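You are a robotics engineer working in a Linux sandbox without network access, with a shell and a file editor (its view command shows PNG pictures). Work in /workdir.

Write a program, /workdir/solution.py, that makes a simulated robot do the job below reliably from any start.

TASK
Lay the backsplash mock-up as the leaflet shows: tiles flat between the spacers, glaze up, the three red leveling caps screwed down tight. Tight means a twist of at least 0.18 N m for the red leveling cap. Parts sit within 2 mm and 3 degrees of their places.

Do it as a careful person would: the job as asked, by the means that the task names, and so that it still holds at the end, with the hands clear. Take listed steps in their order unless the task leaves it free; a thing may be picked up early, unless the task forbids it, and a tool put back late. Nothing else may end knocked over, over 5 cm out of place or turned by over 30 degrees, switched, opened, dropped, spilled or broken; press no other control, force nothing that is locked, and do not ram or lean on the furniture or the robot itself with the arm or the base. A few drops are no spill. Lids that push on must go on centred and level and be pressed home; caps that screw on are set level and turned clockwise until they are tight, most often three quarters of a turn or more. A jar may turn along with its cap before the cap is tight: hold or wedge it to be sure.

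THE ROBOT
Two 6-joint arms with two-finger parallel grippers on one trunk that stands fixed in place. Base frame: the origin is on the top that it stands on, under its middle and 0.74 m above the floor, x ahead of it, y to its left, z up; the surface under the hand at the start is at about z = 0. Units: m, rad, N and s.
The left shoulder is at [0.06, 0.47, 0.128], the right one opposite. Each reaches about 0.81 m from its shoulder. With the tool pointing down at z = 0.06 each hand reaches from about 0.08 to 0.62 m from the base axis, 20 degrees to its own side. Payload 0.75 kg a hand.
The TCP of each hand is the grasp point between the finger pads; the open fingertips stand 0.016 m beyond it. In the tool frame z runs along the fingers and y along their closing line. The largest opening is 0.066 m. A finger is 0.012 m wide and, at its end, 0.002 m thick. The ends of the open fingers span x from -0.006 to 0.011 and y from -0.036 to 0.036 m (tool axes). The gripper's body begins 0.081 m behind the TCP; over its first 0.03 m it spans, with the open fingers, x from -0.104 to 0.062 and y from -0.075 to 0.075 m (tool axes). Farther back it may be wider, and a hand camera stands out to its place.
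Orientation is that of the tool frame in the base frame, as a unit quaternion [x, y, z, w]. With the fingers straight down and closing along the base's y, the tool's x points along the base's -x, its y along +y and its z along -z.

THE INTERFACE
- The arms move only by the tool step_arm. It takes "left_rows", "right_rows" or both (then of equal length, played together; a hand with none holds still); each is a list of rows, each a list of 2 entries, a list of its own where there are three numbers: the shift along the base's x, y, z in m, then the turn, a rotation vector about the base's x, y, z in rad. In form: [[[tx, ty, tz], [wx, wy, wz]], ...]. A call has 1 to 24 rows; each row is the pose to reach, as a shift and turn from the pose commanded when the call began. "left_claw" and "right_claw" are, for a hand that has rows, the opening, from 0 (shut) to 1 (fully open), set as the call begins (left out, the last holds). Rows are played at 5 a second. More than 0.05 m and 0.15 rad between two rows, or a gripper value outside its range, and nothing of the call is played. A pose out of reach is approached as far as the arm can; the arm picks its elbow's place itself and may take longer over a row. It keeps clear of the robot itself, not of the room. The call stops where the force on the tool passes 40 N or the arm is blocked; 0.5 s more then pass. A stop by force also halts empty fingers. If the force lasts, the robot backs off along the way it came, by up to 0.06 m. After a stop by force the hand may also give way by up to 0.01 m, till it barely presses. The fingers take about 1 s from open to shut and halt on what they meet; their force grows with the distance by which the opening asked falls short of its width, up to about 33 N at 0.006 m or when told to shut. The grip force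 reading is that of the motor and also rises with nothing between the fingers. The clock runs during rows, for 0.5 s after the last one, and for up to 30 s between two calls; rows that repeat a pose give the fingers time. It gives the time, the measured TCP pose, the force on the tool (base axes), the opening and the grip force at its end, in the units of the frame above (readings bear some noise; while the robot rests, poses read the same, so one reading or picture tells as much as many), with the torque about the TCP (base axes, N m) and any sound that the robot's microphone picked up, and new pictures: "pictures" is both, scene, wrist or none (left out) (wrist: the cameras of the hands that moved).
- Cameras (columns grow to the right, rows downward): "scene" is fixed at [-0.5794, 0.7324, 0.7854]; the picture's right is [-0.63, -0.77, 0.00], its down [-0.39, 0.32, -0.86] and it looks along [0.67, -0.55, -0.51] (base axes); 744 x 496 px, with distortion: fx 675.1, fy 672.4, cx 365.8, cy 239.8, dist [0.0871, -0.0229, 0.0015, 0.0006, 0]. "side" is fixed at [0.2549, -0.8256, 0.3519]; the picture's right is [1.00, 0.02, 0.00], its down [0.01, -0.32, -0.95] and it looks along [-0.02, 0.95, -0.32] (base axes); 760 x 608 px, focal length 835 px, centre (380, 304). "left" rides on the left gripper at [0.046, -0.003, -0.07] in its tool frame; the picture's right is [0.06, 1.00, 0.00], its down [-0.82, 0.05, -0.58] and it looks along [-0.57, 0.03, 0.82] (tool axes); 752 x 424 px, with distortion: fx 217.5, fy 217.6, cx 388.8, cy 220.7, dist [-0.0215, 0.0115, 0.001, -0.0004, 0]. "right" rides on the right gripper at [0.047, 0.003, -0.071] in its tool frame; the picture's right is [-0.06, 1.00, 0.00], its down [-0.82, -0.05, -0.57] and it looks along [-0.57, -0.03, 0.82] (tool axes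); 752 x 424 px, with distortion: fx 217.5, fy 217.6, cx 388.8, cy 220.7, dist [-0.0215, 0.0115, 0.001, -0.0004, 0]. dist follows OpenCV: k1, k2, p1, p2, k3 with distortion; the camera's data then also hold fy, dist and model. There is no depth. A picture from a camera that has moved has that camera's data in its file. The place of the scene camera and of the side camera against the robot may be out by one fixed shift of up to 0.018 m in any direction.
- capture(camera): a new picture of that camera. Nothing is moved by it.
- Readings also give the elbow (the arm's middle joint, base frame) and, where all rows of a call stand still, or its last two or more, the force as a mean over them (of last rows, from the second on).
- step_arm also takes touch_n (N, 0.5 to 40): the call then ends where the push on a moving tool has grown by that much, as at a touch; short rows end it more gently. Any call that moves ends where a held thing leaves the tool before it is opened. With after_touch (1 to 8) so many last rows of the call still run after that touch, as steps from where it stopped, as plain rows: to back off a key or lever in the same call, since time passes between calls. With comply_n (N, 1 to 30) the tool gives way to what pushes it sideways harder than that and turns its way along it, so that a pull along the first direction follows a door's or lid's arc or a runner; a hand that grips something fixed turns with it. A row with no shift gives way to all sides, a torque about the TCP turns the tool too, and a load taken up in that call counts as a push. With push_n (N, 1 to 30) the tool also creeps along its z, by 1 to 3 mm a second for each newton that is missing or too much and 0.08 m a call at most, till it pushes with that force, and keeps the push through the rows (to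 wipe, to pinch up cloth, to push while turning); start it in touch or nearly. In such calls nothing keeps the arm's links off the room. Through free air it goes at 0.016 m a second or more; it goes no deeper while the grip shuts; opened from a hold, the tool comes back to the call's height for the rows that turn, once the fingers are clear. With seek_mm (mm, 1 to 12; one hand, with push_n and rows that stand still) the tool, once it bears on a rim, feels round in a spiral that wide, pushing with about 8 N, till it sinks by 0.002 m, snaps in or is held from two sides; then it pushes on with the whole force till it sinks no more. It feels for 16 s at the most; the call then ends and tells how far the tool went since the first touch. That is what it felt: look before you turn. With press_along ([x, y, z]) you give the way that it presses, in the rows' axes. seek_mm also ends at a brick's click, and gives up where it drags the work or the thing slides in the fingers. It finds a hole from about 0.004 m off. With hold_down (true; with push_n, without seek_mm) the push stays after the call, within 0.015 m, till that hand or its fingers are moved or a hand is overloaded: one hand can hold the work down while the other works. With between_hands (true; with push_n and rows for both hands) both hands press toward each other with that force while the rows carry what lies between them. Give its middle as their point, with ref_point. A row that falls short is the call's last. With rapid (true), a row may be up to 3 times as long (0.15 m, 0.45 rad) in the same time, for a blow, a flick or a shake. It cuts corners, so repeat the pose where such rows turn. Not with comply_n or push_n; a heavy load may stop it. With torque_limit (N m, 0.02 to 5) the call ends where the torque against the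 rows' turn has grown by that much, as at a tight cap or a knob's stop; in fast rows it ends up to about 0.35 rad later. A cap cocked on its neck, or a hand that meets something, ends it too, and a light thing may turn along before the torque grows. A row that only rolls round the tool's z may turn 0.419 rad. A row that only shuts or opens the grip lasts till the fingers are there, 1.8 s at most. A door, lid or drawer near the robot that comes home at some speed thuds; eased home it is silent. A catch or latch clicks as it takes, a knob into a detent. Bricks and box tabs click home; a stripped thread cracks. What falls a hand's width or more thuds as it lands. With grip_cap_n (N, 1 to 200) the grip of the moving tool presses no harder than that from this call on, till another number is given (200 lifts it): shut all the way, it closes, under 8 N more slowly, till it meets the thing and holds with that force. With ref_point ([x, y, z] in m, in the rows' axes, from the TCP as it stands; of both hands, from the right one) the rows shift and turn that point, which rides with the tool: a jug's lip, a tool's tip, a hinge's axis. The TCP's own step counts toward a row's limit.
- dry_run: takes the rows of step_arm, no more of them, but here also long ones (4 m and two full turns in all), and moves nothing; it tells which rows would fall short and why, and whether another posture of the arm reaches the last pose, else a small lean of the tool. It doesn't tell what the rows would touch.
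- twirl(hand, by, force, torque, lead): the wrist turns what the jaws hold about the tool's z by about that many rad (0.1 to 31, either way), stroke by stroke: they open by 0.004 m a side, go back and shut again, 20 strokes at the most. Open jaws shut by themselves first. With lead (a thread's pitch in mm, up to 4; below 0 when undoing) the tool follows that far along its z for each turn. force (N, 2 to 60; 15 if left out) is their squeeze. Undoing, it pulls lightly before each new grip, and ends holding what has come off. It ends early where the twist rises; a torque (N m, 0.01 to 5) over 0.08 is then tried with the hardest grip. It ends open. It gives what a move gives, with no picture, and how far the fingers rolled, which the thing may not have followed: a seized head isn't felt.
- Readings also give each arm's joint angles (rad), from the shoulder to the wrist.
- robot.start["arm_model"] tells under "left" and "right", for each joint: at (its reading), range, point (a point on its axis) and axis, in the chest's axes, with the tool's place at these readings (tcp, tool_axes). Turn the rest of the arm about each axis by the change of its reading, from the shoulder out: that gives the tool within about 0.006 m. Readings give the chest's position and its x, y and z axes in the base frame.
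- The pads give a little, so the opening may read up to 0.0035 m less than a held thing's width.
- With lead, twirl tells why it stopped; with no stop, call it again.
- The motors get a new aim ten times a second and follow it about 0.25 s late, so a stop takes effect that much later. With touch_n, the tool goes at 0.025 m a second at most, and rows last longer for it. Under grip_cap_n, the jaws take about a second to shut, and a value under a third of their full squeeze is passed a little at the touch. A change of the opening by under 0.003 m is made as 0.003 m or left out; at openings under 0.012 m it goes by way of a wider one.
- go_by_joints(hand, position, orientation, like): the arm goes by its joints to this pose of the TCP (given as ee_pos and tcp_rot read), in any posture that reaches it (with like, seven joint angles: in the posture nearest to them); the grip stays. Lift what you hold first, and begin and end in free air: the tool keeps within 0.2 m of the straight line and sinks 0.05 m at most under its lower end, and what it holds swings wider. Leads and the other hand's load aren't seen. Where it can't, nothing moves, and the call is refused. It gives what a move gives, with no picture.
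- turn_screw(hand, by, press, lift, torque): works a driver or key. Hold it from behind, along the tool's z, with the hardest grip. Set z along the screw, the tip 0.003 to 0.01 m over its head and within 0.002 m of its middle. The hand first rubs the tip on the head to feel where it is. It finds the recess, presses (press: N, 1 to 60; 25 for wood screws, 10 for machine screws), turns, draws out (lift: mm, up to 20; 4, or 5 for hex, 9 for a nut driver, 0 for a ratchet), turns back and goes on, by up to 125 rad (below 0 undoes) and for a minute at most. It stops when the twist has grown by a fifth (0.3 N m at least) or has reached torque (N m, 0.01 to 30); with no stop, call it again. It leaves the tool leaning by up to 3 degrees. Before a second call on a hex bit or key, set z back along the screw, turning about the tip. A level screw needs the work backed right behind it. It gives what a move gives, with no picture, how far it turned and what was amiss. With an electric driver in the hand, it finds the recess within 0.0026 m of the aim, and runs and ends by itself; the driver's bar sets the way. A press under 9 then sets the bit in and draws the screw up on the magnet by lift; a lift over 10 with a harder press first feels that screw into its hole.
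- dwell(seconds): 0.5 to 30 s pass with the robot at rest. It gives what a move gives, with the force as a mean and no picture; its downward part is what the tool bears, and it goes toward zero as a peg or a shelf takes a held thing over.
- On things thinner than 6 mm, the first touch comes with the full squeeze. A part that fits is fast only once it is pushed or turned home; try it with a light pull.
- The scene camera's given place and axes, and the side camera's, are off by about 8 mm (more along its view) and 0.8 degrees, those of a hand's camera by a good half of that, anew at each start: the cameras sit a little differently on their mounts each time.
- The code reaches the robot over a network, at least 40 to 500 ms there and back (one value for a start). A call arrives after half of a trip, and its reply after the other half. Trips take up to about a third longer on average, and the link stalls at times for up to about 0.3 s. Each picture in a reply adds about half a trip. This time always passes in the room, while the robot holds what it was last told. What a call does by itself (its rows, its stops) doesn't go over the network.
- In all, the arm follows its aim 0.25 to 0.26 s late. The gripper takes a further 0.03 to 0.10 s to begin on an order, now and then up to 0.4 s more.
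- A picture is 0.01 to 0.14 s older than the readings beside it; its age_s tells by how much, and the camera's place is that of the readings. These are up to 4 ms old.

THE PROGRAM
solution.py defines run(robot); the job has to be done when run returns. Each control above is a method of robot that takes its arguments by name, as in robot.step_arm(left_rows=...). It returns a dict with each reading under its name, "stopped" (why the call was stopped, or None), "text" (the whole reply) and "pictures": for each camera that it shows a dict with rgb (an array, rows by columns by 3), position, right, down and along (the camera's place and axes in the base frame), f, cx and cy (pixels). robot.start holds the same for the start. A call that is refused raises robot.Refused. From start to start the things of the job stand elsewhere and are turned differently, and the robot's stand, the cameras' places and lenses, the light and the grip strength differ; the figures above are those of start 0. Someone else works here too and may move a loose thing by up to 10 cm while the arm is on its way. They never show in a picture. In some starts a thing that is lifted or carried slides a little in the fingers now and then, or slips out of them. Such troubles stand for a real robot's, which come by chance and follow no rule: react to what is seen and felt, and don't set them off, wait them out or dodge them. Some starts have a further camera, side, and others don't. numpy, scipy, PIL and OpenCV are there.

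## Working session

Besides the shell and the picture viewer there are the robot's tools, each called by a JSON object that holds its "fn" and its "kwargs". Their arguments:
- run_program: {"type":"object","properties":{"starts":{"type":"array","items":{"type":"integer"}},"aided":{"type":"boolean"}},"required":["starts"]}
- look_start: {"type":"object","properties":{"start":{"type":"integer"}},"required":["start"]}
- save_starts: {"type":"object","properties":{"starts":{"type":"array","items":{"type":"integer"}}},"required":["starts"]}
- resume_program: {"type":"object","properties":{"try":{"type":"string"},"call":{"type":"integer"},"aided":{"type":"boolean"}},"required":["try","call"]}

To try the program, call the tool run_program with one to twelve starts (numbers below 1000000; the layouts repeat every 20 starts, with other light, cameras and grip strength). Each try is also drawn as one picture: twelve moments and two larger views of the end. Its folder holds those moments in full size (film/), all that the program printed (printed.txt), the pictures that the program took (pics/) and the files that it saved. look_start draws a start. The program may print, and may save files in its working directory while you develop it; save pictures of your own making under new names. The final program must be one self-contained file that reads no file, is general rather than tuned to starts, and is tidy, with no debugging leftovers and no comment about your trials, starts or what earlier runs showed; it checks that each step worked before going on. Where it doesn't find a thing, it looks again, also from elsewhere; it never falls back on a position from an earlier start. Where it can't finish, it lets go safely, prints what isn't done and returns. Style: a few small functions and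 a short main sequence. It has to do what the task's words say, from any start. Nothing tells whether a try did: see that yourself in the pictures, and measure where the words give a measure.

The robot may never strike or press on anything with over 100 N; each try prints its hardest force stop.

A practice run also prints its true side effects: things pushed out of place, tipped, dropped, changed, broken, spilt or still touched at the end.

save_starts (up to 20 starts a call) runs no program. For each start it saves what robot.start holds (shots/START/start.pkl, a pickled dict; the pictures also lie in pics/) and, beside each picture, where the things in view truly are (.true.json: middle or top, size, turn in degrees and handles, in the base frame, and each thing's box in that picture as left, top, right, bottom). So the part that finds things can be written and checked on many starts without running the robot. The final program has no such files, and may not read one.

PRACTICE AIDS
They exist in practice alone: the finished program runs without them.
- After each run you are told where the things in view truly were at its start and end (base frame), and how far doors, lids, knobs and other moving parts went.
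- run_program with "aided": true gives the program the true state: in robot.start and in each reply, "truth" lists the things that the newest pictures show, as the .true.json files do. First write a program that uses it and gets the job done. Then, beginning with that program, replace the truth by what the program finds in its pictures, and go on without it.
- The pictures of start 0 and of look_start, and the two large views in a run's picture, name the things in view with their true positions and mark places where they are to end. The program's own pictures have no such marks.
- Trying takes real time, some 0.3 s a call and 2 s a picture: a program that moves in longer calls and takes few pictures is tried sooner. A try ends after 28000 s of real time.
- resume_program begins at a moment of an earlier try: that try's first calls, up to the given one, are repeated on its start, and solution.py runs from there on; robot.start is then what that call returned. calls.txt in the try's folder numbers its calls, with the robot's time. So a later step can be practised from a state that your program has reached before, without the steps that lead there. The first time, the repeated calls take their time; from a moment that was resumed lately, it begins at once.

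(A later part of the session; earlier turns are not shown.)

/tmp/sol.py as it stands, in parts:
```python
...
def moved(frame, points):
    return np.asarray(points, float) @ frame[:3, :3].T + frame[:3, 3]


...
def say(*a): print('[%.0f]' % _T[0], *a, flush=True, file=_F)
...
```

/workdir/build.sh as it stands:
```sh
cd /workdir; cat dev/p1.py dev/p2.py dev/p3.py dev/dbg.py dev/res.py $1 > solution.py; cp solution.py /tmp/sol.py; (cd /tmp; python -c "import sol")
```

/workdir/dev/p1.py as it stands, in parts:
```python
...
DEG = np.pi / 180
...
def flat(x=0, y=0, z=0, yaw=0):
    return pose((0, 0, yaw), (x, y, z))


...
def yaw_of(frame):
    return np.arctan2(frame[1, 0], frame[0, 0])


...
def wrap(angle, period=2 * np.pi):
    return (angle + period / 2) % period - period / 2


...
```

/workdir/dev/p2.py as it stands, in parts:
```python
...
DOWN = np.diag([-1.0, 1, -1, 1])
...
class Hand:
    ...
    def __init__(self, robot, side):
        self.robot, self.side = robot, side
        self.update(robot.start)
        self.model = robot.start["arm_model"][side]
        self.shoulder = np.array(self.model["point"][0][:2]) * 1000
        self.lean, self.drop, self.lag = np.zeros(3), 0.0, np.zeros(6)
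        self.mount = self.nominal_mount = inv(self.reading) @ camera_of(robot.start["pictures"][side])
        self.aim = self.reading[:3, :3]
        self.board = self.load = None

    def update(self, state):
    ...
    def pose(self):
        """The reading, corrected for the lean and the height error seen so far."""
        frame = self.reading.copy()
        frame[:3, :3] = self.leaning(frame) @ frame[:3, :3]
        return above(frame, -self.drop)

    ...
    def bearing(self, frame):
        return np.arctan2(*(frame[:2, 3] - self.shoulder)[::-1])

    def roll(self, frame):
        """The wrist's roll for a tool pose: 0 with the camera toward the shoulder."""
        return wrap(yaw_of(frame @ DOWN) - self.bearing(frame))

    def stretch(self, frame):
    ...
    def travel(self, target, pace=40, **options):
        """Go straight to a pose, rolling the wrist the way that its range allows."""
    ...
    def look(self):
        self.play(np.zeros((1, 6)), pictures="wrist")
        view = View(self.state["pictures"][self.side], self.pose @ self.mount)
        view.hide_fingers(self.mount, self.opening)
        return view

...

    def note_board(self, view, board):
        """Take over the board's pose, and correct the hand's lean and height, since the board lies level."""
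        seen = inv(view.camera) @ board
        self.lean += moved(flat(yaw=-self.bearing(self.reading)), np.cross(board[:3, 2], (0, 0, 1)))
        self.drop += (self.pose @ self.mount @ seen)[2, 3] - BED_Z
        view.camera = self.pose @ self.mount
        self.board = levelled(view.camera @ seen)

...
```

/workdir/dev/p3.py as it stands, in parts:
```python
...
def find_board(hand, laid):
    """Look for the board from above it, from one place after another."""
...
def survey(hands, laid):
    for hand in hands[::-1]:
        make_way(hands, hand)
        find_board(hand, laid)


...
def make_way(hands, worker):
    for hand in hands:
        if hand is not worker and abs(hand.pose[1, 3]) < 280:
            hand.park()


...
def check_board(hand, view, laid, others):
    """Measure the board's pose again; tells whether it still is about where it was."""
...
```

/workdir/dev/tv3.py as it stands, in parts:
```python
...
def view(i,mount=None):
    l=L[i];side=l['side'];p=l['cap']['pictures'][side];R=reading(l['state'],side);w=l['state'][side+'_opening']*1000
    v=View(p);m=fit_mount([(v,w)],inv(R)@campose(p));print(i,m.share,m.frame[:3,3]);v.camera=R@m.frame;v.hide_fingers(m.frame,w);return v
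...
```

```bash
cd /workdir && cat dev/p3.py
```

```text
# ---------------------------------------------------------------- choosing grips and places

Load = namedtuple("Load", "kind hold origin")
CARRY_Z = 88


def grip_on(kind):
    """The tool's pose in a part's frame. Long tiles are held off their middle, clear of the straps."""
    along, depth = (0, 16) if kind is CAP else (3.7, 7) if kind is HALF else (-22, 7)
    return flat(along, 0, TIP - depth) @ DOWN


def turns_of(kind):
    """The turns that leave a part looking the same."""
    count = 12 if kind is CAP else 4 if kind is HALF else 2
    return [flat(yaw=2 * np.pi * i / count) for i in range(count)]


def top_points(kind, frame, step=4):
    points = grid(*(np.linspace(-size / 2, size / 2, size // step + 1) for size in (kind.length, kind.width)), [0])
    return moved(frame, points[norm(points, axis=1) < 14] if kind is CAP else points)


def obstacles(board, laid, others=()):
    """Points on the tops of the straps, of the board's rim, of the laid parts and of other things, in the base frame."""
    straps = [(x + dx, y, STRAP_TOP) for x, y in STRAPS for dx in (-4.5, 0, 4.5)]
    outline = np.vstack([np.linspace(start, end, 60) for start, end, _, _ in sides(OUTLINE, 0, 0)])
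    parts = [(kind, board @ frame) for kind, frame in laid] + list(others)
    return np.vstack([moved(board, straps), moved(board, outline)] + [top_points(kind, frame) for kind, frame in parts])


def clearance(tool, opening, points):
    """How far the fingers stay from those of the points that are above their tips."""
    x, y, z = moved(inv(tool), points).T
    up = TIP - z
    beside = np.maximum(-1 - 0.38 * up - x, x - 8.5 - 0.2 * up)
    outside = abs(y) - opening / 2 - 2.5 - 0.45 * up
    return np.min(np.maximum(beside, outside)[up > -0.5], initial=99)


def awkwardness(hand, tool, opening=FULL_OPENING, points=np.zeros((0, 3))):
    """A cost for a tool pose; from 100 on the hand cannot use it."""
    stretch, roll = hand.stretch(above(tool, 25)), abs(hand.roll(tool))
    room = clearance(tool, opening, points)
    housing = moved(tool, [(-104, 75, -90), (-104, -75, -90)])[:, 0].max()
    return (100 * (stretch > FULL_STRETCH) + 100 * (roll > 160 * DEG) + 100 * (room < 1)
            + max(0, stretch - 500) / 5 + roll + 3 * np.clip(8 - room, 0, 8) + np.clip(housing - 470, 0, 80) / 3)


def best_turn(hand, kind, frame, opening=FULL_OPENING, points=np.zeros((0, 3))):
    """The turn of a part that suits the hand best, and its cost."""
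    costs = [awkwardness(hand, frame @ turn @ grip_on(kind), opening, points) for turn in turns_of(kind)]
    return turns_of(kind)[int(np.argmin(costs))], min(costs)


def grasp(hand, kind, frame, points):
    """A part's pose, turned to suit the hand, and the tool's pose in it; None where the fingers have no room."""
    for shallower in (0, 3.5):
        turn, cost = best_turn(hand, kind, above(frame, shallower), FULL_OPENING, points)
        if cost < 100:
            return frame @ turn, above(grip_on(kind), shallower)
    return None


def resting_height(kind, spot, laid):
    """The height at which a part lies level and steady at a spot of the field, or None."""
    points = moved(spot, grid(*(np.arange(-size / 2 - 3, size / 2 + 3.1, 1.5) for size in (kind.length, kind.width)), [0]))
    supports = [(box, RIM) for box in SPACERS + TRIM] + [((x, y, 10, 7), 99) for x, y in STRAPS]
    supports += [((*frame[:2, 3], other.length / 2, other.width / 2), frame[2, 3]) for other, frame in laid]
    heights = np.max([height * (abs(points[:, :2] - box[:2]) <= box[2:]).all(1) for box, height in supports], 0)
    local = moved(inv(spot), points)[:, :2]
    under = (abs(local) < (kind.length / 2 - 3, kind.width / 2 - 3)).all(1)
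    if kind is CAP:
        under = norm(local, axis=1) < 16
    bearing = local[under & (heights == heights.max())].astype(np.float32)
    steady = len(bearing) > 2 and cv2.pointPolygonTest(cv2.convexHull(bearing), (0, 0), True) > 8
    return heights.max() if steady and heights.max() <= WHITE.height else None


def relay_spot(hands, kind, laid):
    """A place on the board, in its frame, where one hand can leave a part for the other."""
    points, choices = [obstacles(hand.board, laid) for hand in hands], []
    spots = [flat(x, y, 10 + kind.height, yaw) for x, y, yaw in grid(range(-96, 97, 8), range(-68, 69, 8), (0, np.pi / 2))]
    for spot in sorted(spots, key=lambda spot: max(hand.stretch(hand.board @ spot @ DOWN) for hand in hands)):
        height = resting_height(kind, spot, laid) if len(choices) < 12 else None
        if height is not None:
            spot[2, 3] = height + kind.height
            cost = max(best_turn(hand, kind, hand.board @ spot, FULL_OPENING + 6, tops)[1] for hand, tops in zip(hands, points))
            choices += [(cost, spot)] * int(cost < 100)
    if not choices:
        raise Trouble(f"there is no place to pass the {kind.name} from hand to hand")
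    return min(choices, key=lambda choice: choice[0])[1]


# ---------------------------------------------------------------- finding things

def has_colour(view, kind, frame):
    """Whether the face of a part at this pose has the part's colour; a white one outshines what is around it."""
    colours, free = view.sample(view.project(frame, 0.8 * top_points(kind, np.eye(4))[None]))
    if free.mean() < 0.5:
        return False
    red, green, blue = colours[free > 0].T
    if kind is not WHITE:
        return np.mean(red > 1.4 * green) > 0.5 if kind is CAP else np.mean(green > 1.15 * red) > 0.3
    bright_sides = 0
    for start, end, outward, _ in sides((0, 0, kind.length / 2, kind.width / 2), 0, 0):
        bands = np.linspace(start, end, 12)[1:-1] + np.outer((-6, 10), outward)[:, None]
        inner, outer = view.sample(view.project(frame, bands))[0][..., 2]
        bright_sides += np.mean(inner > 1.15 * outer) > 0.5
    around = view.rgb[view.free > 0] + 10
    wood = np.percentile(around[:, 0] / around[:, 2], 75)
    return bright_sides >= 3 and np.mean(green > 1.15 * red) < 0.15 and np.median((red + 10) / (blue + 10)) < 0.87 * wood


def parts_in(view, kind, around, z, known):
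    """The parts of a kind that a picture shows at about a height, apart from those in line with known ones."""
    eye, top, found = view.camera[:3, 3], z + kind.height, []
    for guess in (search_caps(view, around, top) if kind is CAP else search_tiles(view, kind, around, top))[:8]:
        sights = [frame[:3, 3] - eye for frame in known + found]
        if all(norm(np.cross(guess[:3, 3] - eye, sight)) > 16 * norm(sight) for sight in sights):
            result = fit_part([view], kind, guess, spread(1.5, 3, 4, 6))
            if result.share > 0.8 and result.hits > 30 and abs(result.frame[2, 3] - top) < 14 and has_colour(view, kind, result.frame):
                found.append(result.frame)
    return distinct(found)


def find_board(hand, laid):
    """Look for the board from above it, from one place after another."""
    hand.rise(140)
    side = np.sign(hand.shoulder[1])
    for x, y, z, yaw in ((260, 20, 230, 0), (310, 50, 220, 0), (200, 0, 240, 0), (300, 90, 230, -1.3)):
        hand.travel(flat(x, side * y, z, side * yaw) @ DOWN, 48)
        if hand.mount is hand.nominal_mount and not hand.calibrate():
            continue
        view = hand.look()
        rough = search_board(view, (320, 0))
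        fits = [fit_board(view, guess, laid, hand.carried(), spread(4, 3, 8, 12))
                for guess in (rough, rough @ flat(0, 2 * OUTLINE[1], 0, np.pi))]
        worse, best = sorted(fits, key=lambda result: result.hits)
        if best.share > 0.55 and best.hits > max(250, 1.08 * worse.hits):
            return hand.note_board(view, best.frame)
    raise Trouble("the board is not to be seen")


def survey(hands, laid):
    for hand in hands[::-1]:
        make_way(hands, hand)
        find_board(hand, laid)


def is_over_board(hand, frame):
    return (abs((inv(hand.board) @ frame)[:2, 3] - OUTLINE[:2]) < OUTLINE[2:]).all()


def find_parts(hands, setter, kind, laid, board_first):
    """Look from one place after another for loose parts; yields the hand, the part's pose and the things near it."""
    home, away = hands if kind.length > HALF.length else hands[::-1]
    carrier = [(home, x, y) for x, y in ((280, 295), (350, 260), (210, 330), (300, 400))]
    board = [(setter, 270, 50), (home, 240, 150), (hands[setter is hands[0]], 270, 50)]
    for hand, x, y in (board + carrier if board_first else carrier + board) + [(away, 240, 150), (away, 280, 280)]:
        make_way(hands, hand)
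        around = (x + 50, y * np.sign(hand.shoulder[1]))
        hand.rise(140)
        hand.travel(flat(x, around[1], 230) @ DOWN, 48)
        view = hand.look()
        known = [hand.board @ frame for other, frame in laid if other.colour is kind.colour]
        for z in (BED_Z + 6, 5) if y < 200 else (14, BED_Z + 6):
            found = parts_in(view, kind, around, z, known)
            for frame in sorted(found, key=lambda frame: abs(frame[1, 3])):
                if is_over_board(hand, frame) == (z > BED_Z) and (y > 200 or abs(frame[1, 3]) < 220):
                    others = [(other, near) for other in (HALF, CAP) if kind in (HALF, CAP) and other is not kind
                              for near in parts_in(view, other, around, z, [])]
                    yield hand, frame, others + [(kind, near) for near in found if near is not frame]


def make_way(hands, worker):
    for hand in hands:
        if hand is not worker and abs(hand.pose[1, 3]) < 280:
            hand.park()


def holds(hand):
    return hand.load and ((20 < hand.opening < 31) if hand.load.kind is CAP else (44 < hand.opening < 51))


def check_hold(hand, view):
    """Measure how the part sits in the fingers; it may have slid or swung between them."""
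    kind, hold, origin = hand.load
    if not holds(hand):
        raise Trouble(f"the {kind.name} is not in the fingers")
    near, far = (fit_part([view], kind, hand.pose @ hold, doubt, True, True) for doubt in (
        np.array([2 * DEG, 3 * DEG, 1.5 * DEG, 2, 0.7, 1.5]), np.array([2 * DEG, 8 * DEG, 1.5 * DEG, 5, 0.7, 3])))
    best = far if far.hits > 1.25 * near.hits else near
    if best.share < 0.4:
        raise Trouble(f"the {kind.name} has slipped in the fingers")
    hand.load = Load(kind, inv(hand.pose) @ best.frame, origin)
    say('hold', six(inv(hand.load.hold @ grip_on(kind))), hand.opening, 'FAR' * (best is far))


def check_board(hand, view, laid, others):
    """Measure the board's pose again; tells whether it still is about where it was."""
    best = fit_board(view, hand.board, laid, others, spread(1.5, 1.5, 4, 4))
    if best.share < 0.8:
        wide = fit_board(view, hand.board, laid, others, spread(2, 3, 10, 5))
        best = wide if wide.hits > 1.03 * best.hits else best
    if best.share > 0.5 and best.hits > 35 and norm((best.frame - hand.board)[:2, 3]) < 25:
        hand.note_board(view, best.frame)
        return True
    return False


# ---------------------------------------------------------------- handling parts

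def pick(hand, kind, frame, grip):
    """Take a part off its place and lift it."""
    say('pick', hand.side, kind.name, grip[2, 3] - grip_on(kind)[2, 3])
    for height, doubt in ((70, spread(2, 2, 6, 4)), (22, spread(1.5, 1.5, 2, 2))):
        hand.reach(frame @ above(grip, height), 2 if height < 50 else 4)
        if kind is CAP and height > 50:
            hand.renew_aim()
        result = fit_part([hand.look()], kind, frame, doubt)
        if result.share < 0.6:
            raise Trouble(f"the {kind.name} is not where it was seen")
        frame = result.frame
    hand.settle(frame @ above(grip, 10), 2)
    hand.settle(frame @ grip)
    miss = gap(frame @ grip, hand.pose)
    say('miss', miss[:3])
    if miss[2] < -3 or norm(miss[:2]) > 5:
        raise Trouble(f"the fingers do not get down beside the {kind.name}")
    hold = inv(hand.pose) @ frame
    hold[1, 3] = 0
    hand.load = Load(kind, hold, frame)
    hand.jaws(0)
    hand.rise(hand.pose[2, 3] + 14)
    check_hold(hand, hand.look())
    hand.rise(CARRY_Z + kind.height + grip[2, 3])


def tool_for(hand, place):
    """The tool pose that puts the held part at a place given in the board's frame."""
    return hand.board @ place @ inv(hand.load.hold)


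def held_place(hand):
    """Where the held part is, in the board's frame."""
    return inv(hand.board) @ hand.pose @ hand.load.hold


def hover(hand, place, low, laid):
    """Bring the held part over a place and down till its bottom is so low over the bed, looking twice."""
    for bottom in (CARRY_Z - BED_Z, low):
        raised = above(place, bottom + hand.load.kind.height - place[2, 3])
        hand.reach(tool_for(hand, raised), 2 if bottom == low else 4, 30)
        view = hand.look()
        check_hold(hand, view)
        if not check_board(hand, view, laid, hand.carried()):
            raise Trouble("the board is not where it was")


def lower(hand, place, within=1.0, tries=6):
    """Bring the held part to a place, which has to be free."""
    miss = hand.settle(tool_for(hand, place), within, tries)
    say('lower', miss, six(held_place(hand)))
    if miss > 4:
        raise Trouble(f"the {hand.load.kind.name} does not get down to its place")


def release(hand):
    hand.jaws(min(FULL_OPENING, hand.opening + 8))
    hand.load = None
    hand.rise(hand.pose[2, 3] + 38)
    hand.jaws(FULL_OPENING)


def pass_on(hands, giver, laid):
    """Leave the held part on the board and take it up with the other hand."""
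    kind, taker = giver.load.kind, hands[giver is hands[0]]
    spot = relay_spot(hands, kind, laid)
    say('relay', six(spot))
    place = spot @ best_turn(giver, kind, giver.board @ spot, FULL_OPENING, obstacles(giver.board, laid))[0]
    hover(giver, place, spot[2, 3] - kind.height + 12, laid)
    lower(giver, above(place, 2), 1.3)
    release(giver)
    giver.park()
    turn = best_turn(taker, kind, taker.board @ spot, FULL_OPENING, obstacles(taker.board, laid))[0]
    taker.reach(above(taker.board @ spot @ turn @ grip_on(kind), 75), 4)
    check_board(taker, taker.look(), laid, [(kind, taker.board @ spot)])
    pick(taker, kind, taker.board @ spot @ turn, grip_on(kind))
    return taker


def look_at_slot(hand, kind, slot, laid):
    """A picture of a part at its slot, with the camera's pose in the slot's frame."""
    view = hand.look()
    if not check_board(hand, view, laid, [(kind, hand.board @ slot)]):
        raise Trouble("the board is not where it was")
    view.camera = inv(hand.board @ slot) @ view.camera
    truth_on_board(view, kind.name[-4:], slot)
    return view


def misfit(kind, views):
    """A part's pose in the frame of its slot, or None if it is not there."""
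    doubt = spread(1, 1, 1, 4) if kind is CAP else spread(4, 1.5, 2.5, 2)
    best = best_of(fit_part(views, kind, flat(z=up), doubt, lenient=True) for up in (0, 4))
    if kind is not CAP:
        seated = fit_part(views, kind, flat(), spread(0.05, 0.5, 0.5, 0.15), lenient=True)
        say('free', six(best.frame), '%.2f' % best.share, 'tight', six(seated.frame), '%.2f' % seated.share)
        if seated.hits > 0.88 * best.hits and abs(seated.frame[:2, 3]).max() < 1.4:
            best = seated
    say('misfit', six(best.frame), '%.2f' % best.share)
    return best.frame if best.share > 0.55 else None


# ---------------------------------------------------------------- laying tiles

def landing(kind, slot):
    """Where a tile is let go: off its slot to the open sides, so that it can be pushed home against the spacers."""
    x, y = slot[:2, 3]
    off = (3 * np.sign(x), 3 * np.sign(y)) if kind is WHITE else (7 * np.sign(x), -2.5) if kind is HALF else (0, 0)
    return flat(*off, RIM + (2 if y > 0 else 3.5)) @ slot


def thread_between_straps(hand, place, laid):
    """The accent tile barely fits between its straps: lower it askew beside one, straighten it and slide it in."""
    askew = flat(5, -2.1, 0, 6 * DEG) @ place
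    hover(hand, askew, STRAP_TOP + 7, laid)
    lower(hand, above(askew, STRAP_TOP + 4), 0.9)
    lower(hand, above(askew, 26), 1.5, 2)
    for straighter in (flat(4.5, -0.7, 26, 2 * DEG), flat(4.5, 0.4, 26, -0.6 * DEG)):
        hand.nudge(gap(tool_for(hand, straighter @ place), hand.pose))
        say('thread', six(held_place(hand)))
    for attempt in range(3):
        slide = np.r_[hand.board[:3, :3] @ ((0.3, 0, 18) - held_place(hand)[:3, 3] * (1, 0, 1)), 0, 0, 0]
        hand.nudge(slide, pace=4)
        say('slid', six(held_place(hand)))
        if held_place(hand)[0, 3] < 2.3 or attempt == 2:
            return
        hand.nudge(np.r_[0.7 * hand.board[:3, 1], 0, 0, -0.4 * DEG] - slide)
        say('back', six(held_place(hand)))


def set_tile(hand, slot, laid):
    """Leave the held tile on the spacers of its slot."""
    kind = hand.load.kind
    place = landing(kind, slot)
    turn = best_turn(hand, kind, hand.board @ slot, 56, obstacles(hand.board, []))[0]
    if kind is ACCENT:
        thread_between_straps(hand, slot @ turn, laid)
    else:
        hover(hand, place @ turn, STRAP_TOP + 6 if slot[1, 3] <= 0 else 20, laid)
        lower(hand, above(place @ turn, 8), 1.5)
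        lower(hand, place @ turn)
    release(hand)


def push_in(hand, edge, outward, overhang, turn):
    """Sweep the shut fingertips in over a point of a slot's edge, just above the laid tiles."""
    half = 3 + 3.5 * abs(turn[:3, 0] @ outward)
    start, middle, end = (hand.leaned(hand.board @ flat(*(edge + outward * (half + out))) @ turn @ flat(*FINGERTIP) @ DOWN)
                          for out in (overhang + 4.5, overhang - 0.5, -3))
    hand.reach(above(start, 25), 4)
    hand.settle(above(start, 8), 2)
    hand.settle(start, 1.0)
    for station in (middle, end):
        say('push', moved(inv(hand.board), moved(hand.pose, FINGERTIP)) - edge, 'lean %.0f' % (tilt_of(start) / DEG))
        if gap(station, hand.pose)[2] < 4:
            hand.nudge(gap(station, hand.pose), pace=2)
    say('pushed', moved(inv(hand.board), moved(hand.pose, FINGERTIP)) - edge)
    hand.nudge(gap(above(middle, 5), hand.pose))
    hand.rise(hand.pose[2, 3] + 22)


def push_home(hand, kind, slot, turn, error):
    """Push a tile into its slot from each side on which it stands over or is raised.

    A leading corner that is turned toward the label catches on a strap. So such a tile is squared
    first, and a push along the row is made off the middle, where it turns that corner away.
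    """
    off = error[:2, 3] + 25 * error[2, :2]
    skew = wrap(yaw_of(error), np.pi / 2) * kind.length / 2
    dipped = error[2, 3] < RIM - 1
    swing = dipped * (abs(off[0]) > abs(off[1])) * np.sign(off[0]) * skew
    askew = abs(skew) > 1.5 or swing > 0.5
    off[1] += swing
    hand.jaws(0)
    for axis in (0, 1) if kind is WHITE and not askew else (1, 0):
        if abs(off[axis]) > min(1.5, 0.9 * abs(off).max()) or axis and askew:
            outward, along = np.eye(3)[axis] * np.sign(off[axis]), np.eye(3)[1 - axis] * (kind.length, kind.width, 0)
            middle = slot[:3, 3] + outward * (kind.length, kind.width, 0) / 2 + (0, 0, 1.9 if dipped else 2.6)
            shares = (0.3 * askew * np.sign(skew * off[1]), 0.24, -0.24) if axis else (-0.33, 0)
            point = max((middle + share * along for share in shares), key=lambda point: min(20, *norm(point[:2] - STRAPS, axis=1)))
            push_in(hand, point, outward, abs(error[axis, 3]) + axis * abs(skew), turn)


def look_at_tile(hand, kind, slot, turn, laid):
    """Two pictures of a tile at its slot: from across it, on the field's side if the wrist allows, and from along it."""
    along = above(hand.board @ slot @ turn @ grip_on(kind), 45)
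    across = min((above(hand.board @ slot @ turn @ flat(yaw=yaw) @ grip_on(HALF), 45) for yaw in (-np.pi / 2, np.pi / 2)),
                 key=lambda tool: (abs(hand.roll(tool)) > 150 * DEG, norm((tool @ hand.mount - hand.board)[:2, 3])))
    hand.jaws(FULL_OPENING)
    views = []
    for tool in (across, along):
        hand.rise(along[2, 3])
        hand.reach(tool, 8)
        views.append(look_at_slot(hand, kind, slot, laid))
    return views


def seat_tile(hand, kind, slot, laid):
    """Push a tile home till it is seen to lie flat in its slot; tells whether it was there."""
    turn = best_turn(hand, kind, hand.board @ slot, 56, obstacles(hand.board, []))[0]
    for _ in range(5):
        error = misfit(kind, look_at_tile(hand, kind, slot, turn, laid))
        if error is None:
            return False
        if error[2, 3] < 1.5 and abs(error[:2, 3]).max() < 1.4 and abs(wrap(yaw_of(error), np.pi / 2)) < 1.5 * DEG:
            return True
        push_home(hand, kind, slot, turn, error)
    raise Trouble(f"the {kind.name} does not settle between its spacers")


# ---------------------------------------------------------------- screwing caps on

STROKE = 150 * DEG
LEAD = 3.0
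THREAD_START = 9.0
TIGHT = 0.33


def tighten(hand):
    """Twist the cap on in small steps; tells the highest steady twist that it bore."""
    highest, width = 0, hand.opening
    for _ in range(24):
        hand.spin(np.clip((TIGHT + 0.04 - hand.twist) / 5, 0.015, 0.06), 0.04)
        highest = max(highest, hand.twist)
        say('twist %.2f' % hand.twist, hand.opening, 'roll %.1f' % (hand.roll(hand.pose) / DEG))
        if highest >= TIGHT or hand.opening < width - 1:
            break
    return highest


def wound_back(hand, slot):
    """A cap's slot, turned so that the wrist has a whole stroke before it."""
    return slot @ flat(yaw=STROKE - hand.roll(hand.board @ slot @ grip_on(CAP)))


def set_cap(hand, slot, laid):
    """Set the held cap over its strap and start it on the thread."""
    place = wound_back(hand, slot)
    hover(hand, place, STRAP_TOP + 8, laid)
    lower(hand, above(place, STRAP_TOP + 3 - WHITE.height), 0.9)
    hand.nudge(gap(tool_for(hand, above(place, THREAD_START + 1)), hand.pose))
    hand.spin(2 * STROKE, 0.25, LEAD, torque_limit=0.22, push_n=3)
    say('started', six(inv(hand.board @ slot) @ hand.pose @ inv(grip_on(CAP))), 'twist %.2f' % hand.twist, hand.opening)
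    hand.load = None
    hand.jaws(FULL_OPENING)
    hand.spin(hand.roll(hand.pose) - STROKE, 0.4)


def screw_down(hand, kind, slot, laid):
    """Turn a cap down, stroke by stroke, till it is tight on the tiles; tells whether it was there."""
    place, twist, resists = wound_back(hand, slot), 0, False
    if norm(gap(hand.board @ place @ grip_on(CAP), hand.pose)[:3]) > 30:
        hand.reach(hand.board @ above(place, 60) @ grip_on(CAP), 3)
        hand.renew_aim()
    for _ in range(12):
        error = misfit(kind, [look_at_slot(hand, kind, slot, laid)])
        if error is None:
            return False
        height = error[2, 3]
        if twist >= TIGHT and height < 2.5:
            return True
        if hand.pose[2, 3] > BED_Z + slot[2, 3] + 25:
            hand.reach(hand.board @ above(place, height + 20) @ grip_on(CAP))
        hand.settle(hand.board @ above(place, height) @ grip_on(CAP))
        hand.jaws(0)
        if resists and height < 2.5:
            twist = tighten(hand)
        else:
            push = {"push_n": 3} if height > THREAD_START - 1 else {}
            resists = hand.spin(2 * STROKE, 0.25 if height > 4 else 0.12, LEAD, torque_limit=0.22, **push)
        say('turned', six(inv(hand.board @ slot) @ hand.pose @ inv(grip_on(CAP))), 'twist %.2f' % hand.twist, hand.opening)
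        hand.jaws(FULL_OPENING)
        if twist >= TIGHT:
            hand.rise(hand.pose[2, 3] + 40)
        else:
            hand.spin(hand.roll(hand.pose) - STROKE, 0.4)
    raise Trouble("the leveling cap does not get tight")


# ---------------------------------------------------------------- the job

STEPS = [[(WHITE, flat(x, 51, 10)) for x in (-51, 51)],
         [(ACCENT, flat(0, 0, 10))],
         [(HALF, flat(x, 0, 10)) for x in (-76.5, 76.5)],
         [(WHITE, flat(x, -51, 10)) for x in (-51, 51)],
         [(CAP, flat(x, y, 10 + CAP.height)) for x, y in STRAPS]]
ATTEMPTS = 6


def effort(hand, kind, slot):
    """How far a hand has to stretch to bring a part to a slot."""
    return hand.stretch(above(hand.board @ slot @ DOWN, 20))


def put_back(hand):
    """Return a held part to where it was taken, and get the hand clear."""
    if hand.load:
        hand.jaws(0)
    if holds(hand):
        origin = hand.load.origin @ inv(hand.load.hold)
        hand.rise(CARRY_Z + hand.load.kind.height + 10)
        hand.reach(above(origin, 70), 4, 30)
        hand.settle(above(origin, 10), 2)
        hand.settle(above(origin, 1), 1.5, 3)
    hand.load = None
    hand.jaws(min(FULL_OPENING, hand.opening + 8))
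    hand.rise(120)
    hand.jaws(FULL_OPENING)


def bring(hands, kind, slot, laid, board_first):
    """Fetch a part and leave it at its slot; tells the hand that is to finish the step."""
    best = min(hands, key=lambda hand: effort(hand, kind, slot))
    for hand, frame, others in find_parts(hands, best, kind, laid, board_first):
        off = inv(hand.board @ slot) @ frame
        if norm(off[:2, 3]) < 12 and (kind is CAP or abs(wrap(yaw_of(off), np.pi / 2 if kind is HALF else np.pi)) < 6 * DEG):
            return best
        choice = grasp(hand, kind, frame, obstacles(hand.board, laid, others))
        if choice:
            pick(hand, kind, *choice)
            if effort(hand, kind, slot) > max(EASY_STRETCH, effort(best, kind, slot) + 8):
                hand = pass_on(hands, hand, laid)
            (set_cap if kind is CAP else set_tile)(hand, slot, laid)
            return hand
    raise Trouble(f"no loose {kind.name} is to be seen within reach")


def install(hands, kind, slot, laid):
    """Fit a part at its slot. After a mishap, put down what is held, look round and take the step up again."""
    hand, reason = None, f"the {kind.name} does not stay at its place"
    for attempt in range(ATTEMPTS):
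        try:
            if attempt:
                for each in hands:
                    put_back(each)
                survey(hands, laid)
            hand = hand or bring(hands, kind, slot, laid, attempt % 3 > 0)
            make_way(hands, hand)
            if (screw_down if kind is CAP else seat_tile)(hand, kind, slot, laid):
                return laid.append((kind, slot))
            hand = None
        except (Trouble, hands[0].robot.Refused) as trouble:
            say("TROUBLE", trouble)
            reason = trouble
    raise Trouble(reason)


def run(robot):
    hands, laid = [Hand(robot, "left"), Hand(robot, "right")], []
    try:
        survey(hands, laid)
        for step in STEPS:
            source = hands[step[0][0].length <= HALF.length]
            for kind, slot in sorted(step, key=lambda item: -effort(source, *item)):
                say('=====', kind.name, slot[:2, 3], np.array([effort(hand, kind, slot) for hand in hands]))
                install(hands, kind, slot, laid)
    except (Trouble, robot.Refused) as trouble:
        print("Not done:", ", ".join(kind.name for kind, _ in sum(STEPS, [])[len(laid):]), "-", trouble)
    for hand in hands:
        with contextlib.suppress(Trouble, robot.Refused):
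            put_back(hand)
            hand.park()
```

```bash
cd /workdir && cat dev/dbg.py dev/res.py dev/yawoff.py dev/sum.py
```

```text
# ======== dev logging (not part of the final file)
import pickle, os, time
np.set_printoptions(suppress=True, linewidth=200, precision=1, floatmode='fixed')
os.makedirs('dbg', exist_ok=True)
_N = [0]; _LOG = []; _T = [0]
_F = open('say.txt', 'w')
def say(*a): print('[%.0f]' % _T[0], *a, flush=True, file=_F)
def six(T): return np.r_[T[:3, 3], np.degrees(turn_of(T @ flat(yaw=-yaw_of(T))))[:2], np.degrees(yaw_of(T))]
_look, _update, _fb, _fp = Hand.look, Hand.update, fit_board, fit_part
def _u(self, state):
    _T[0] = state['t']; _update(self, state)
    if state.get('stopped'): say('STOP', self.side, state['stopped'])
    t = state.get('text', '')
    for w in ('thud', 'click', 'crack', 'sound', 'heard'):
        if w in t: say('SOUND', t[max(0, t.find(w) - 60):t.find(w) + 80].replace('\n', ' | ')); break
Hand.update = _u
_M = open('moves.txt', 'w'); _play = Hand.play; _MV = []
def _p(self, rows, opening=None, **o):
    b = self.reading; j = self.read('joint angles'); lag = self.lag.copy(); r = _play(self, rows, opening, **o); last = np.array(rows[-1], float); g = gap(self.reading, b)
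    k = np.array([1, 1, 1, 57.3, 57.3, 57.3])
    _MV.append(dict(call=self.robot.calls, side=self.side, rows=np.array(rows), o=o, before=b, after=self.reading, j0=j, j1=self.read('joint angles'), lag0=lag, lag1=self.lag.copy(), f=self.read('contact_force'), m=self.read('moment'), text=self.state['text'] if o else ''))
    print('[%.0f] c%d' % (_T[0], self.robot.calls), self.side[0], 'n%d' % len(rows), 'cmd', last * k, 'got', g * k, 'lag', np.round(self.lag / self.slack, 1), 'F', self.read('contact_force'), 'st%.0f' % self.stretch(self.reading), opening or '', o or '', r or '', file=_M, flush=True)
    return r
Hand.play = _p
class _Cap:
    def __init__(s, robot): s.r = robot; s.last = None; s.calls = 0
    def __getattr__(s, k):
        a = getattr(s.r, k)
        if not callable(a) or k == "Refused": return a
        def f(*x, **y):
            s.calls += 1; s.last = a(*x, **y); return s.last
        return f
def _l(self):
    v = _look(self); _N[0] += 1; v.n = _N[0]; r = self.robot.last; p = dict(self.state['pictures'][self.side])
    v.im = cv2.resize((v.rgb[:, :, ::-1] * (0.7 + 0.3 * v.free[..., None])).clip(0, 255).astype(np.uint8), None, fx=1.5, fy=1.5, interpolation=cv2.INTER_CUBIC)
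    cv2.imwrite('dbg/%03d.jpg' % v.n, v.im); p['rgb'] = cv2.imencode('.png', p['rgb'])[1]
    v.truth = self.state.get('truth')
    v.log = dict(n=v.n, side=self.side, pic=p, reading=self.reading, pose=self.pose, mount=self.mount, opening=self.opening, truth=v.truth, fits=[], call=self.robot.calls, t=_T[0]); _LOG.append(v.log)
    return v
Hand.look = _l
def _draw(v, T, e, col):
    for u in v.project(T, e[:, :3]):
        cv2.circle(v.im, tuple(np.round(((u + .5) * 1.5 - .5) * 16).astype(int)), 12, col, -1, cv2.LINE_AA, 4)
    cv2.imwrite('dbg/%03d.jpg' % v.n, v.im)
def fit_board(view, guess, laid, others, doubt):
    r = _fb(view, guess, laid, others, doubt); view.log['fits'].append(('board', view.camera, guess, [(k.name, f) for k, f in laid], [(k.name, f) for k, f in others], doubt, tuple(r)[:3]))
    _draw(view, r.frame, board_edges(moved(inv(r.frame), view.camera[:3, 3])), (0, 0, 255))
    say(' #%d c%d board' % (view.n, view.log['call']), six(r.frame), 'd', six(inv(guess) @ r.frame), 'h%d %.2f' % (r.hits, r.share)); return r
def fit_part(views, kind, guess, doubt, lifted=False, lenient=False):
    r = _fp(views, kind, guess, doubt, lifted, lenient)
    for view in views:
        view.log['fits'].append((kind.name, view.camera, guess, [v.n for v in views], doubt, lifted, tuple(r)[:3]))
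        if r.share > .5 or len(view.log['fits']) < 2: _draw(view, r.frame, part_edges(kind, view.eye(r.frame), lifted), (255, 0, 0) if kind is not CAP else (255, 255, 0))
    if r.share > .5 or len(view.log['fits']) < 2:
        say(' #%d c%d' % (view.n, view.log['call']), kind.name, six(r.frame), 'd', six(inv(guess) @ r.frame), 'h%d %.2f' % (r.hits, r.share))
    return r
def truth_on_board(view, only, slot):
    if not view.truth: return
    th = view.truth['things'] if isinstance(view.truth, dict) else view.truth
    b = [t for t in th if 'backer' in t['name']]
    if not b: return
    B = flat(*np.array(b[0]["centre"][:2]) * 1000, 30, b[0]['yaw'] * DEG) @ flat(0, 4.75)
    for t in th:
        if 'tile' in t['name'][-4:] or 'cap' in t['name']:
            p = moved(inv(B), np.array(t['centre']) * 1000)
            if norm(p[:2] - slot[:2, 3]) < 25 and only in t['name']: say('   true', p - slot[:3, 3] + (0, 0, 5 if 'tile' in only else 17), wrap((t['yaw'] - b[0]['yaw']) * DEG, np.pi / 2) / DEG // .1 / 10, t.get('tilt'))
_inst = install; _SNAP = {}
def install(hands, kind, slot, laid):
    r = hands[0].robot
    _SNAP[r.calls] = dict(laid=[(k.name, f) for k, f in laid], hands=[{k: v for k, v in h.__dict__.items() if k not in ('robot', 'state', 'load')} for h in hands])
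    pickle.dump(_SNAP, open('snap.pkl', 'wb')); say('SNAP', r.calls)
    return _inst(hands, kind, slot, laid)
_run = run
def run(robot):
    t0 = time.time()
    try: _run(_Cap(robot))
    finally:
        pickle.dump(_LOG, open('log.pkl', 'wb')); pickle.dump(_MV, open('moves.pkl', 'wb')); say('real', round(time.time() - t0), 'cpu', round(time.process_time()))

# ======== dev resume helper
def rebuild(robot, run_dir, call):
    log = [e for e in pickle.load(open('/workdir/runs/%s/log.pkl' % run_dir, 'rb')) if e['call'] <= call]
    n = int(run_dir.split('start')[1]) % 20
    now = robot.start
    robot.start = pickle.load(open('/workdir/shots/%d/start.pkl' % n, 'rb'))
    hands = [Hand(robot, 'left'), Hand(robot, 'right')]
    robot.calls = call
    for h in hands:
        mine = [e for e in log if e['side'] == h.side]; e = mine[-1]
        h.mount = e['mount']; h.update(now); h.aim = h.reading[:3, :3]
        h.lean = moved(flat(yaw=-h.bearing(e['reading'])), turn_of(e['pose'] @ inv(e['reading']))); h.drop = (e['reading'] - e['pose'])[2, 3]
        b = [f for e in mine for f in e['fits'] if f[0] == 'board' and f[-1][2] > .55][-1]
        h.board = levelled(b[-1][0]); h.board[2, 3] = BED_Z
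    return hands
exec(open('/workdir/dev/lg.py').read())
import glob,os
E0=[];E1=[];E2=[];fin=[]
for r in sorted(sum((glob.glob('/workdir/runs/%s*'%a) for a in sys.argv[1:]),[])):
    L=load(os.path.basename(r));line_=r[14:]
    for side in ('left','right'):
        psi,W,last,tr,hist=0,43.**2,None,[],[]
        for n,e in L.items():
            F=[f for f in e['fits'] if f[0]=='board']
            if not F or e['side']!=side: continue
            f=max(F,key=lambda f:f[6][1]);B=f[6][0]
            if f[6][2]<.55: continue
            c=(inv(B)@e['pose'])[:2,3];p=e['pose'][:2,3];th=yaw_of(B)
            b=[x for x in things(e) or [] if 'backer' in x['name']]
            if b: tr.append(wrap(b[0]['yaw']*DEG-th))
            if last is not None:
                dp,dc=complex(*(p-last[0])),complex(*(c-last[1]))
                if abs(dp)>20:
                    E0.append((abs(dp),abs(dp-dc*np.exp(1j*last[2])),abs(dp-dc*np.exp(1j*(last[2]+psi))),abs(dp-dc*np.exp(1j*(last[2]+np.median(tr)))),len(hist)))
                err=np.angle(dp/(dc*np.exp(1j*(th+psi))+1e-9));w=abs(dp)**2;W+=w;psi+=np.clip(err,-.25,.25)*w/W
                hist.append(psi)
            last=(p,c,th)
        line_+='  %s true %.1f(sd %.1f) est@2 %.1f @5 %.1f end %.1f'%(side[0],np.median(tr)/DEG,np.std(tr)/DEG,hist[1]/DEG,hist[4]/DEG,psi/DEG)
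    print(line_)
E0=np.array(E0)
for lo,hi in ((20,50),(50,100),(100,300)):
    m=(E0[:,0]>lo)&(E0[:,0]<=hi);print(lo,hi,m.sum(),'none',np.percentile(E0[m,1],(50,90,99)),'est',np.percentile(E0[m,2],(50,90,99)),'true',np.percentile(E0[m,3],(50,90,99)))
import re,sys,glob,numpy as np
np.set_printoptions(suppress=True, linewidth=200, precision=1, floatmode='fixed')
num=lambda s:np.array([float(x) for x in s.split()])
for r in sorted(sum((glob.glob('/workdir/runs/%s*'%a) for a in sys.argv[1:]),[])):
    out=[];t=None;notes=[];tw=[];pz=[]
    for l in open(r+'/say.txt'):
        m=re.search(r'===== (.*?) \[(.*?)\]',l)
        if m: out.append(m.group(1).split()[-2][0].upper() if 'cap' not in l else 'C');t=None
        if ' relay ' in l: out[-1]+='r'
        m=re.search(r'   true \[(.*?)\]',l)
        if m: t=num(m.group(1))
        m=re.search(r'free \[(.*?)\] (\S+) tight \[(.*?)\] (\S+)',l)
        if m:
            f,fs,g,gs=num(m.group(1)),float(m.group(2)),num(m.group(3)),float(m.group(4)); out[-1]+='.'
            if t is not None:
                ratio=gs/fs
                if (t[2]<1 and (ratio<0.92 or abs(g[:2]).max()>1.1 or gs<0.7)) or (t[2]>=1 and ratio>0.78 and abs(g[:2]).max()<1.8) or (t[2]>=1 and (abs(f[:3]-t).max()>2.2 or fs<0.7)): notes.append('%s %s true %s free %s %.2f tight %s %.2f'%(l.split()[0],out[-1],t,f,fs,g[[0,1,5]],gs))
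        if ' turned ' in l: out[-1]+='.'; last=float(re.search(r'twist (\S+)',l).group(1))
        m=re.search(r'\] twist (\S+)',l)
        if m and 'roll' in l and float(m.group(1))>=.33: tw.append(m.group(1))
        m=re.search(r'\] push(ed)? \[(.*?)\]',l)
        if m: pz.append(num(m.group(2))[2])
        if 'TROUBLE' in l or 'SOUND' in l or 'FAR' in l or ('STOP' in l and 'torque grew' not in l): notes.append(out[-1]+' '+l.strip()[:130] if out else l.strip()[:130])
    print(r[14:],' '.join(out),'twist',*tw,'push z %.1f..%.1f'%(min(pz,default=0),max(pz,default=0)),l.strip())
    for n in notes: print('    ',n)
```

```bash
cd /workdir && cp dev/p2.py dev/p2_025.py && cp dev/p3.py dev/p3_025.py && cp dev/p1.py dev/p1_025.py && python - <<'EOF'
p='dev/p2.py';s=open(p).read()
s=s.replace('''        self.board = self.load = None
''','''        self.board = self.load = self.sighting = None
        self.baseline = 43.0 ** 2
''')
s=s.replace('''        return wrap(yaw_of(frame @ DOWN) - self.bearing(frame))
''','''        return wrap(yaw_of(frame @ DOWN) - self.lean[2] - self.bearing(frame))
''')
s=s.replace('''        """The reading, corrected for the lean and the height error seen so far."""''','''        """The reading, corrected for the errors of lean, heading and height seen so far."""''')
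s=s.replace('''    def note_board(self, view, board):
        """Take over the board's pose, and correct the hand's lean and height, since the board lies level."""
        seen = inv(view.camera) @ board
''','''    def note_heading(self, board):
        """Correct the hand's heading by the way that it has come since the last look, as read and as seen on the board."""
        last, self.sighting = self.sighting, np.array([self.pose, inv(board) @ self.pose])[:, :2, 3] @ (1, 1j)
        if last is not None:
            read, seen = self.sighting - last
            error = np.clip(wrap(np.angle(read) - np.angle(seen) - yaw_of(board)), -0.25, 0.25)
            self.baseline += abs(read) ** 2
            self.lean[2] += error * abs(read) ** 2 / self.baseline
            say('heading', self.side, '%.0f mm %.1f -> %.1f' % (abs(read), error / DEG, self.lean[2] / DEG))

    def note_board(self, view, board):
        """Take over the board's pose, and correct the hand's lean and height, since the board lies level."""
        seen = inv(view.camera) @ board
        self.note_heading(board)
''')
open(p,'w').write(s)
p='dev/p3.py';s=open(p).read()
s=s.replace('''def survey(hands, laid):
    for hand in hands[::-1]:
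        make_way(hands, hand)
        find_board(hand, laid)
''','''def survey(hands, laid):
    """Let each hand find the board, and look at it once more from farther to its side."""
    for hand in hands[::-1]:
        make_way(hands, hand)
        find_board(hand, laid)
        hand.travel(flat(y=100 * np.sign(hand.shoulder[1])) @ hand.pose, 48)
        check_board(hand, hand.look(), laid, [])
''')
open(p,'w').write(s)
EOF
sh build.sh; grep -n "lean" dev/p2.py dev/p3.py
```

```text
dev/p2.py:46:        self.lean, self.drop, self.lag = np.zeros(3), 0.0, np.zeros(6)
dev/p2.py:70:        """The reading, corrected for the errors of lean, heading and height seen so far."""
dev/p2.py:72:        frame[:3, :3] = self.leaning(frame) @ frame[:3, :3]
dev/p2.py:80:    def leaning(self, frame):
dev/p2.py:81:        return pose(moved(flat(yaw=self.bearing(frame)), self.lean))[:3, :3]
dev/p2.py:91:        return wrap(yaw_of(frame @ DOWN) - self.lean[2] - self.bearing(frame))
dev/p2.py:95:        wrist = frame[:3, 3] - 200 * self.leaning(frame).T @ frame[:3, 2]
dev/p2.py:98:    def leaned(self, frame):
dev/p2.py:99:        """A tool pose, leaned about the fingertips as far as the arm's length asks for."""
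dev/p2.py:227:            self.lean[2] += error * abs(read) ** 2 / self.baseline
dev/p2.py:228:            say('heading', self.side, '%.0f mm %.1f -> %.1f' % (abs(read), error / DEG, self.lean[2] / DEG))
dev/p2.py:231:        """Take over the board's pose, and correct the hand's lean and height, since the board lies level."""
dev/p2.py:234:        self.lean += moved(flat(yaw=-self.bearing(self.reading)), np.cross(board[:3, 2], (0, 0, 1)))
dev/p3.py:366:    start, middle, end = (hand.leaned(hand.board @ flat(*(edge + outward * (half + out))) @ turn @ flat(*FINGERTIP) @ DOWN)
dev/p3.py:372:        say('push', moved(inv(hand.board), moved(hand.pose, FINGERTIP)) - edge, 'lean %.0f' % (tilt_of(start) / DEG))
```

```bash
cd /workdir && python - <<'EOF'
p='dev/p2.py';s=open(p).read()
s=s.replace('''        self.lean, self.drop, self.lag = np.zeros(3), 0.0, np.zeros(6)
''','''        self.lean, self.heading, self.drop, self.lag = np.zeros(3), 0.0, 0.0, np.zeros(6)
''')
s=s.replace('''        return pose(moved(flat(yaw=self.bearing(frame)), self.lean))[:3, :3]
''','''        return (flat(yaw=self.heading) @ pose(moved(flat(yaw=self.bearing(frame)), self.lean)))[:3, :3]
''')
s=s.replace("- self.lean[2] - self.bearing","- self.heading - self.bearing")
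s=s.replace("self.lean[2] += error","self.heading += error").replace("self.lean[2] / DEG","self.heading / DEG")
s=s.replace('''        seen = inv(view.camera) @ board
        self.note_heading(board)
        self.lean += moved(flat(yaw=-self.bearing(self.reading)), np.cross(board[:3, 2], (0, 0, 1)))
''','''        seen = inv(view.camera) @ board
        tilt = moved(flat(yaw=-self.heading - self.bearing(self.reading)), np.cross(board[:3, 2], (0, 0, 1)))
        self.note_heading(board)
        self.lean += tilt
''')
open(p,'w').write(s)
EOF
sh build.sh; sed -n 215,245p dev/p2.py
```

```text
        result = fit_mount(shots, self.nominal_mount)
        if result.share > 0.8:
            self.mount = result.frame
        return result.share > 0.8

    def note_heading(self, board):
        """Correct the hand's heading by the way that it has come since the last look, as read and as seen on the board."""
        last, self.sighting = self.sighting, np.array([self.pose, inv(board) @ self.pose])[:, :2, 3] @ (1, 1j)
        if last is not None:
            read, seen = self.sighting - last
            error = np.clip(wrap(np.angle(read) - np.angle(seen) - yaw_of(board)), -0.25, 0.25)
            self.baseline += abs(read) ** 2
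            self.heading += error * abs(read) ** 2 / self.baseline
            say('heading', self.side, '%.0f mm %.1f -> %.1f' % (abs(read), error / DEG, self.heading / DEG))

    def note_board(self, view, board):
        """Take over the board's pose, and correct the hand's lean and height, since the board lies level."""
        seen = inv(view.camera) @ board
        tilt = moved(flat(yaw=-self.heading - self.bearing(self.reading)), np.cross(board[:3, 2], (0, 0, 1)))
        self.note_heading(board)
        self.lean += tilt
        self.drop += (self.pose @ self.mount @ seen)[2, 3] - BED_Z
        view.camera = self.pose @ self.mount
        self.board = levelled(view.camera @ seen)

    def park(self):
        self.rise(140)
        self.travel(flat(280, np.sign(self.shoulder[1]) * 295, 230) @ DOWN, 48)
```

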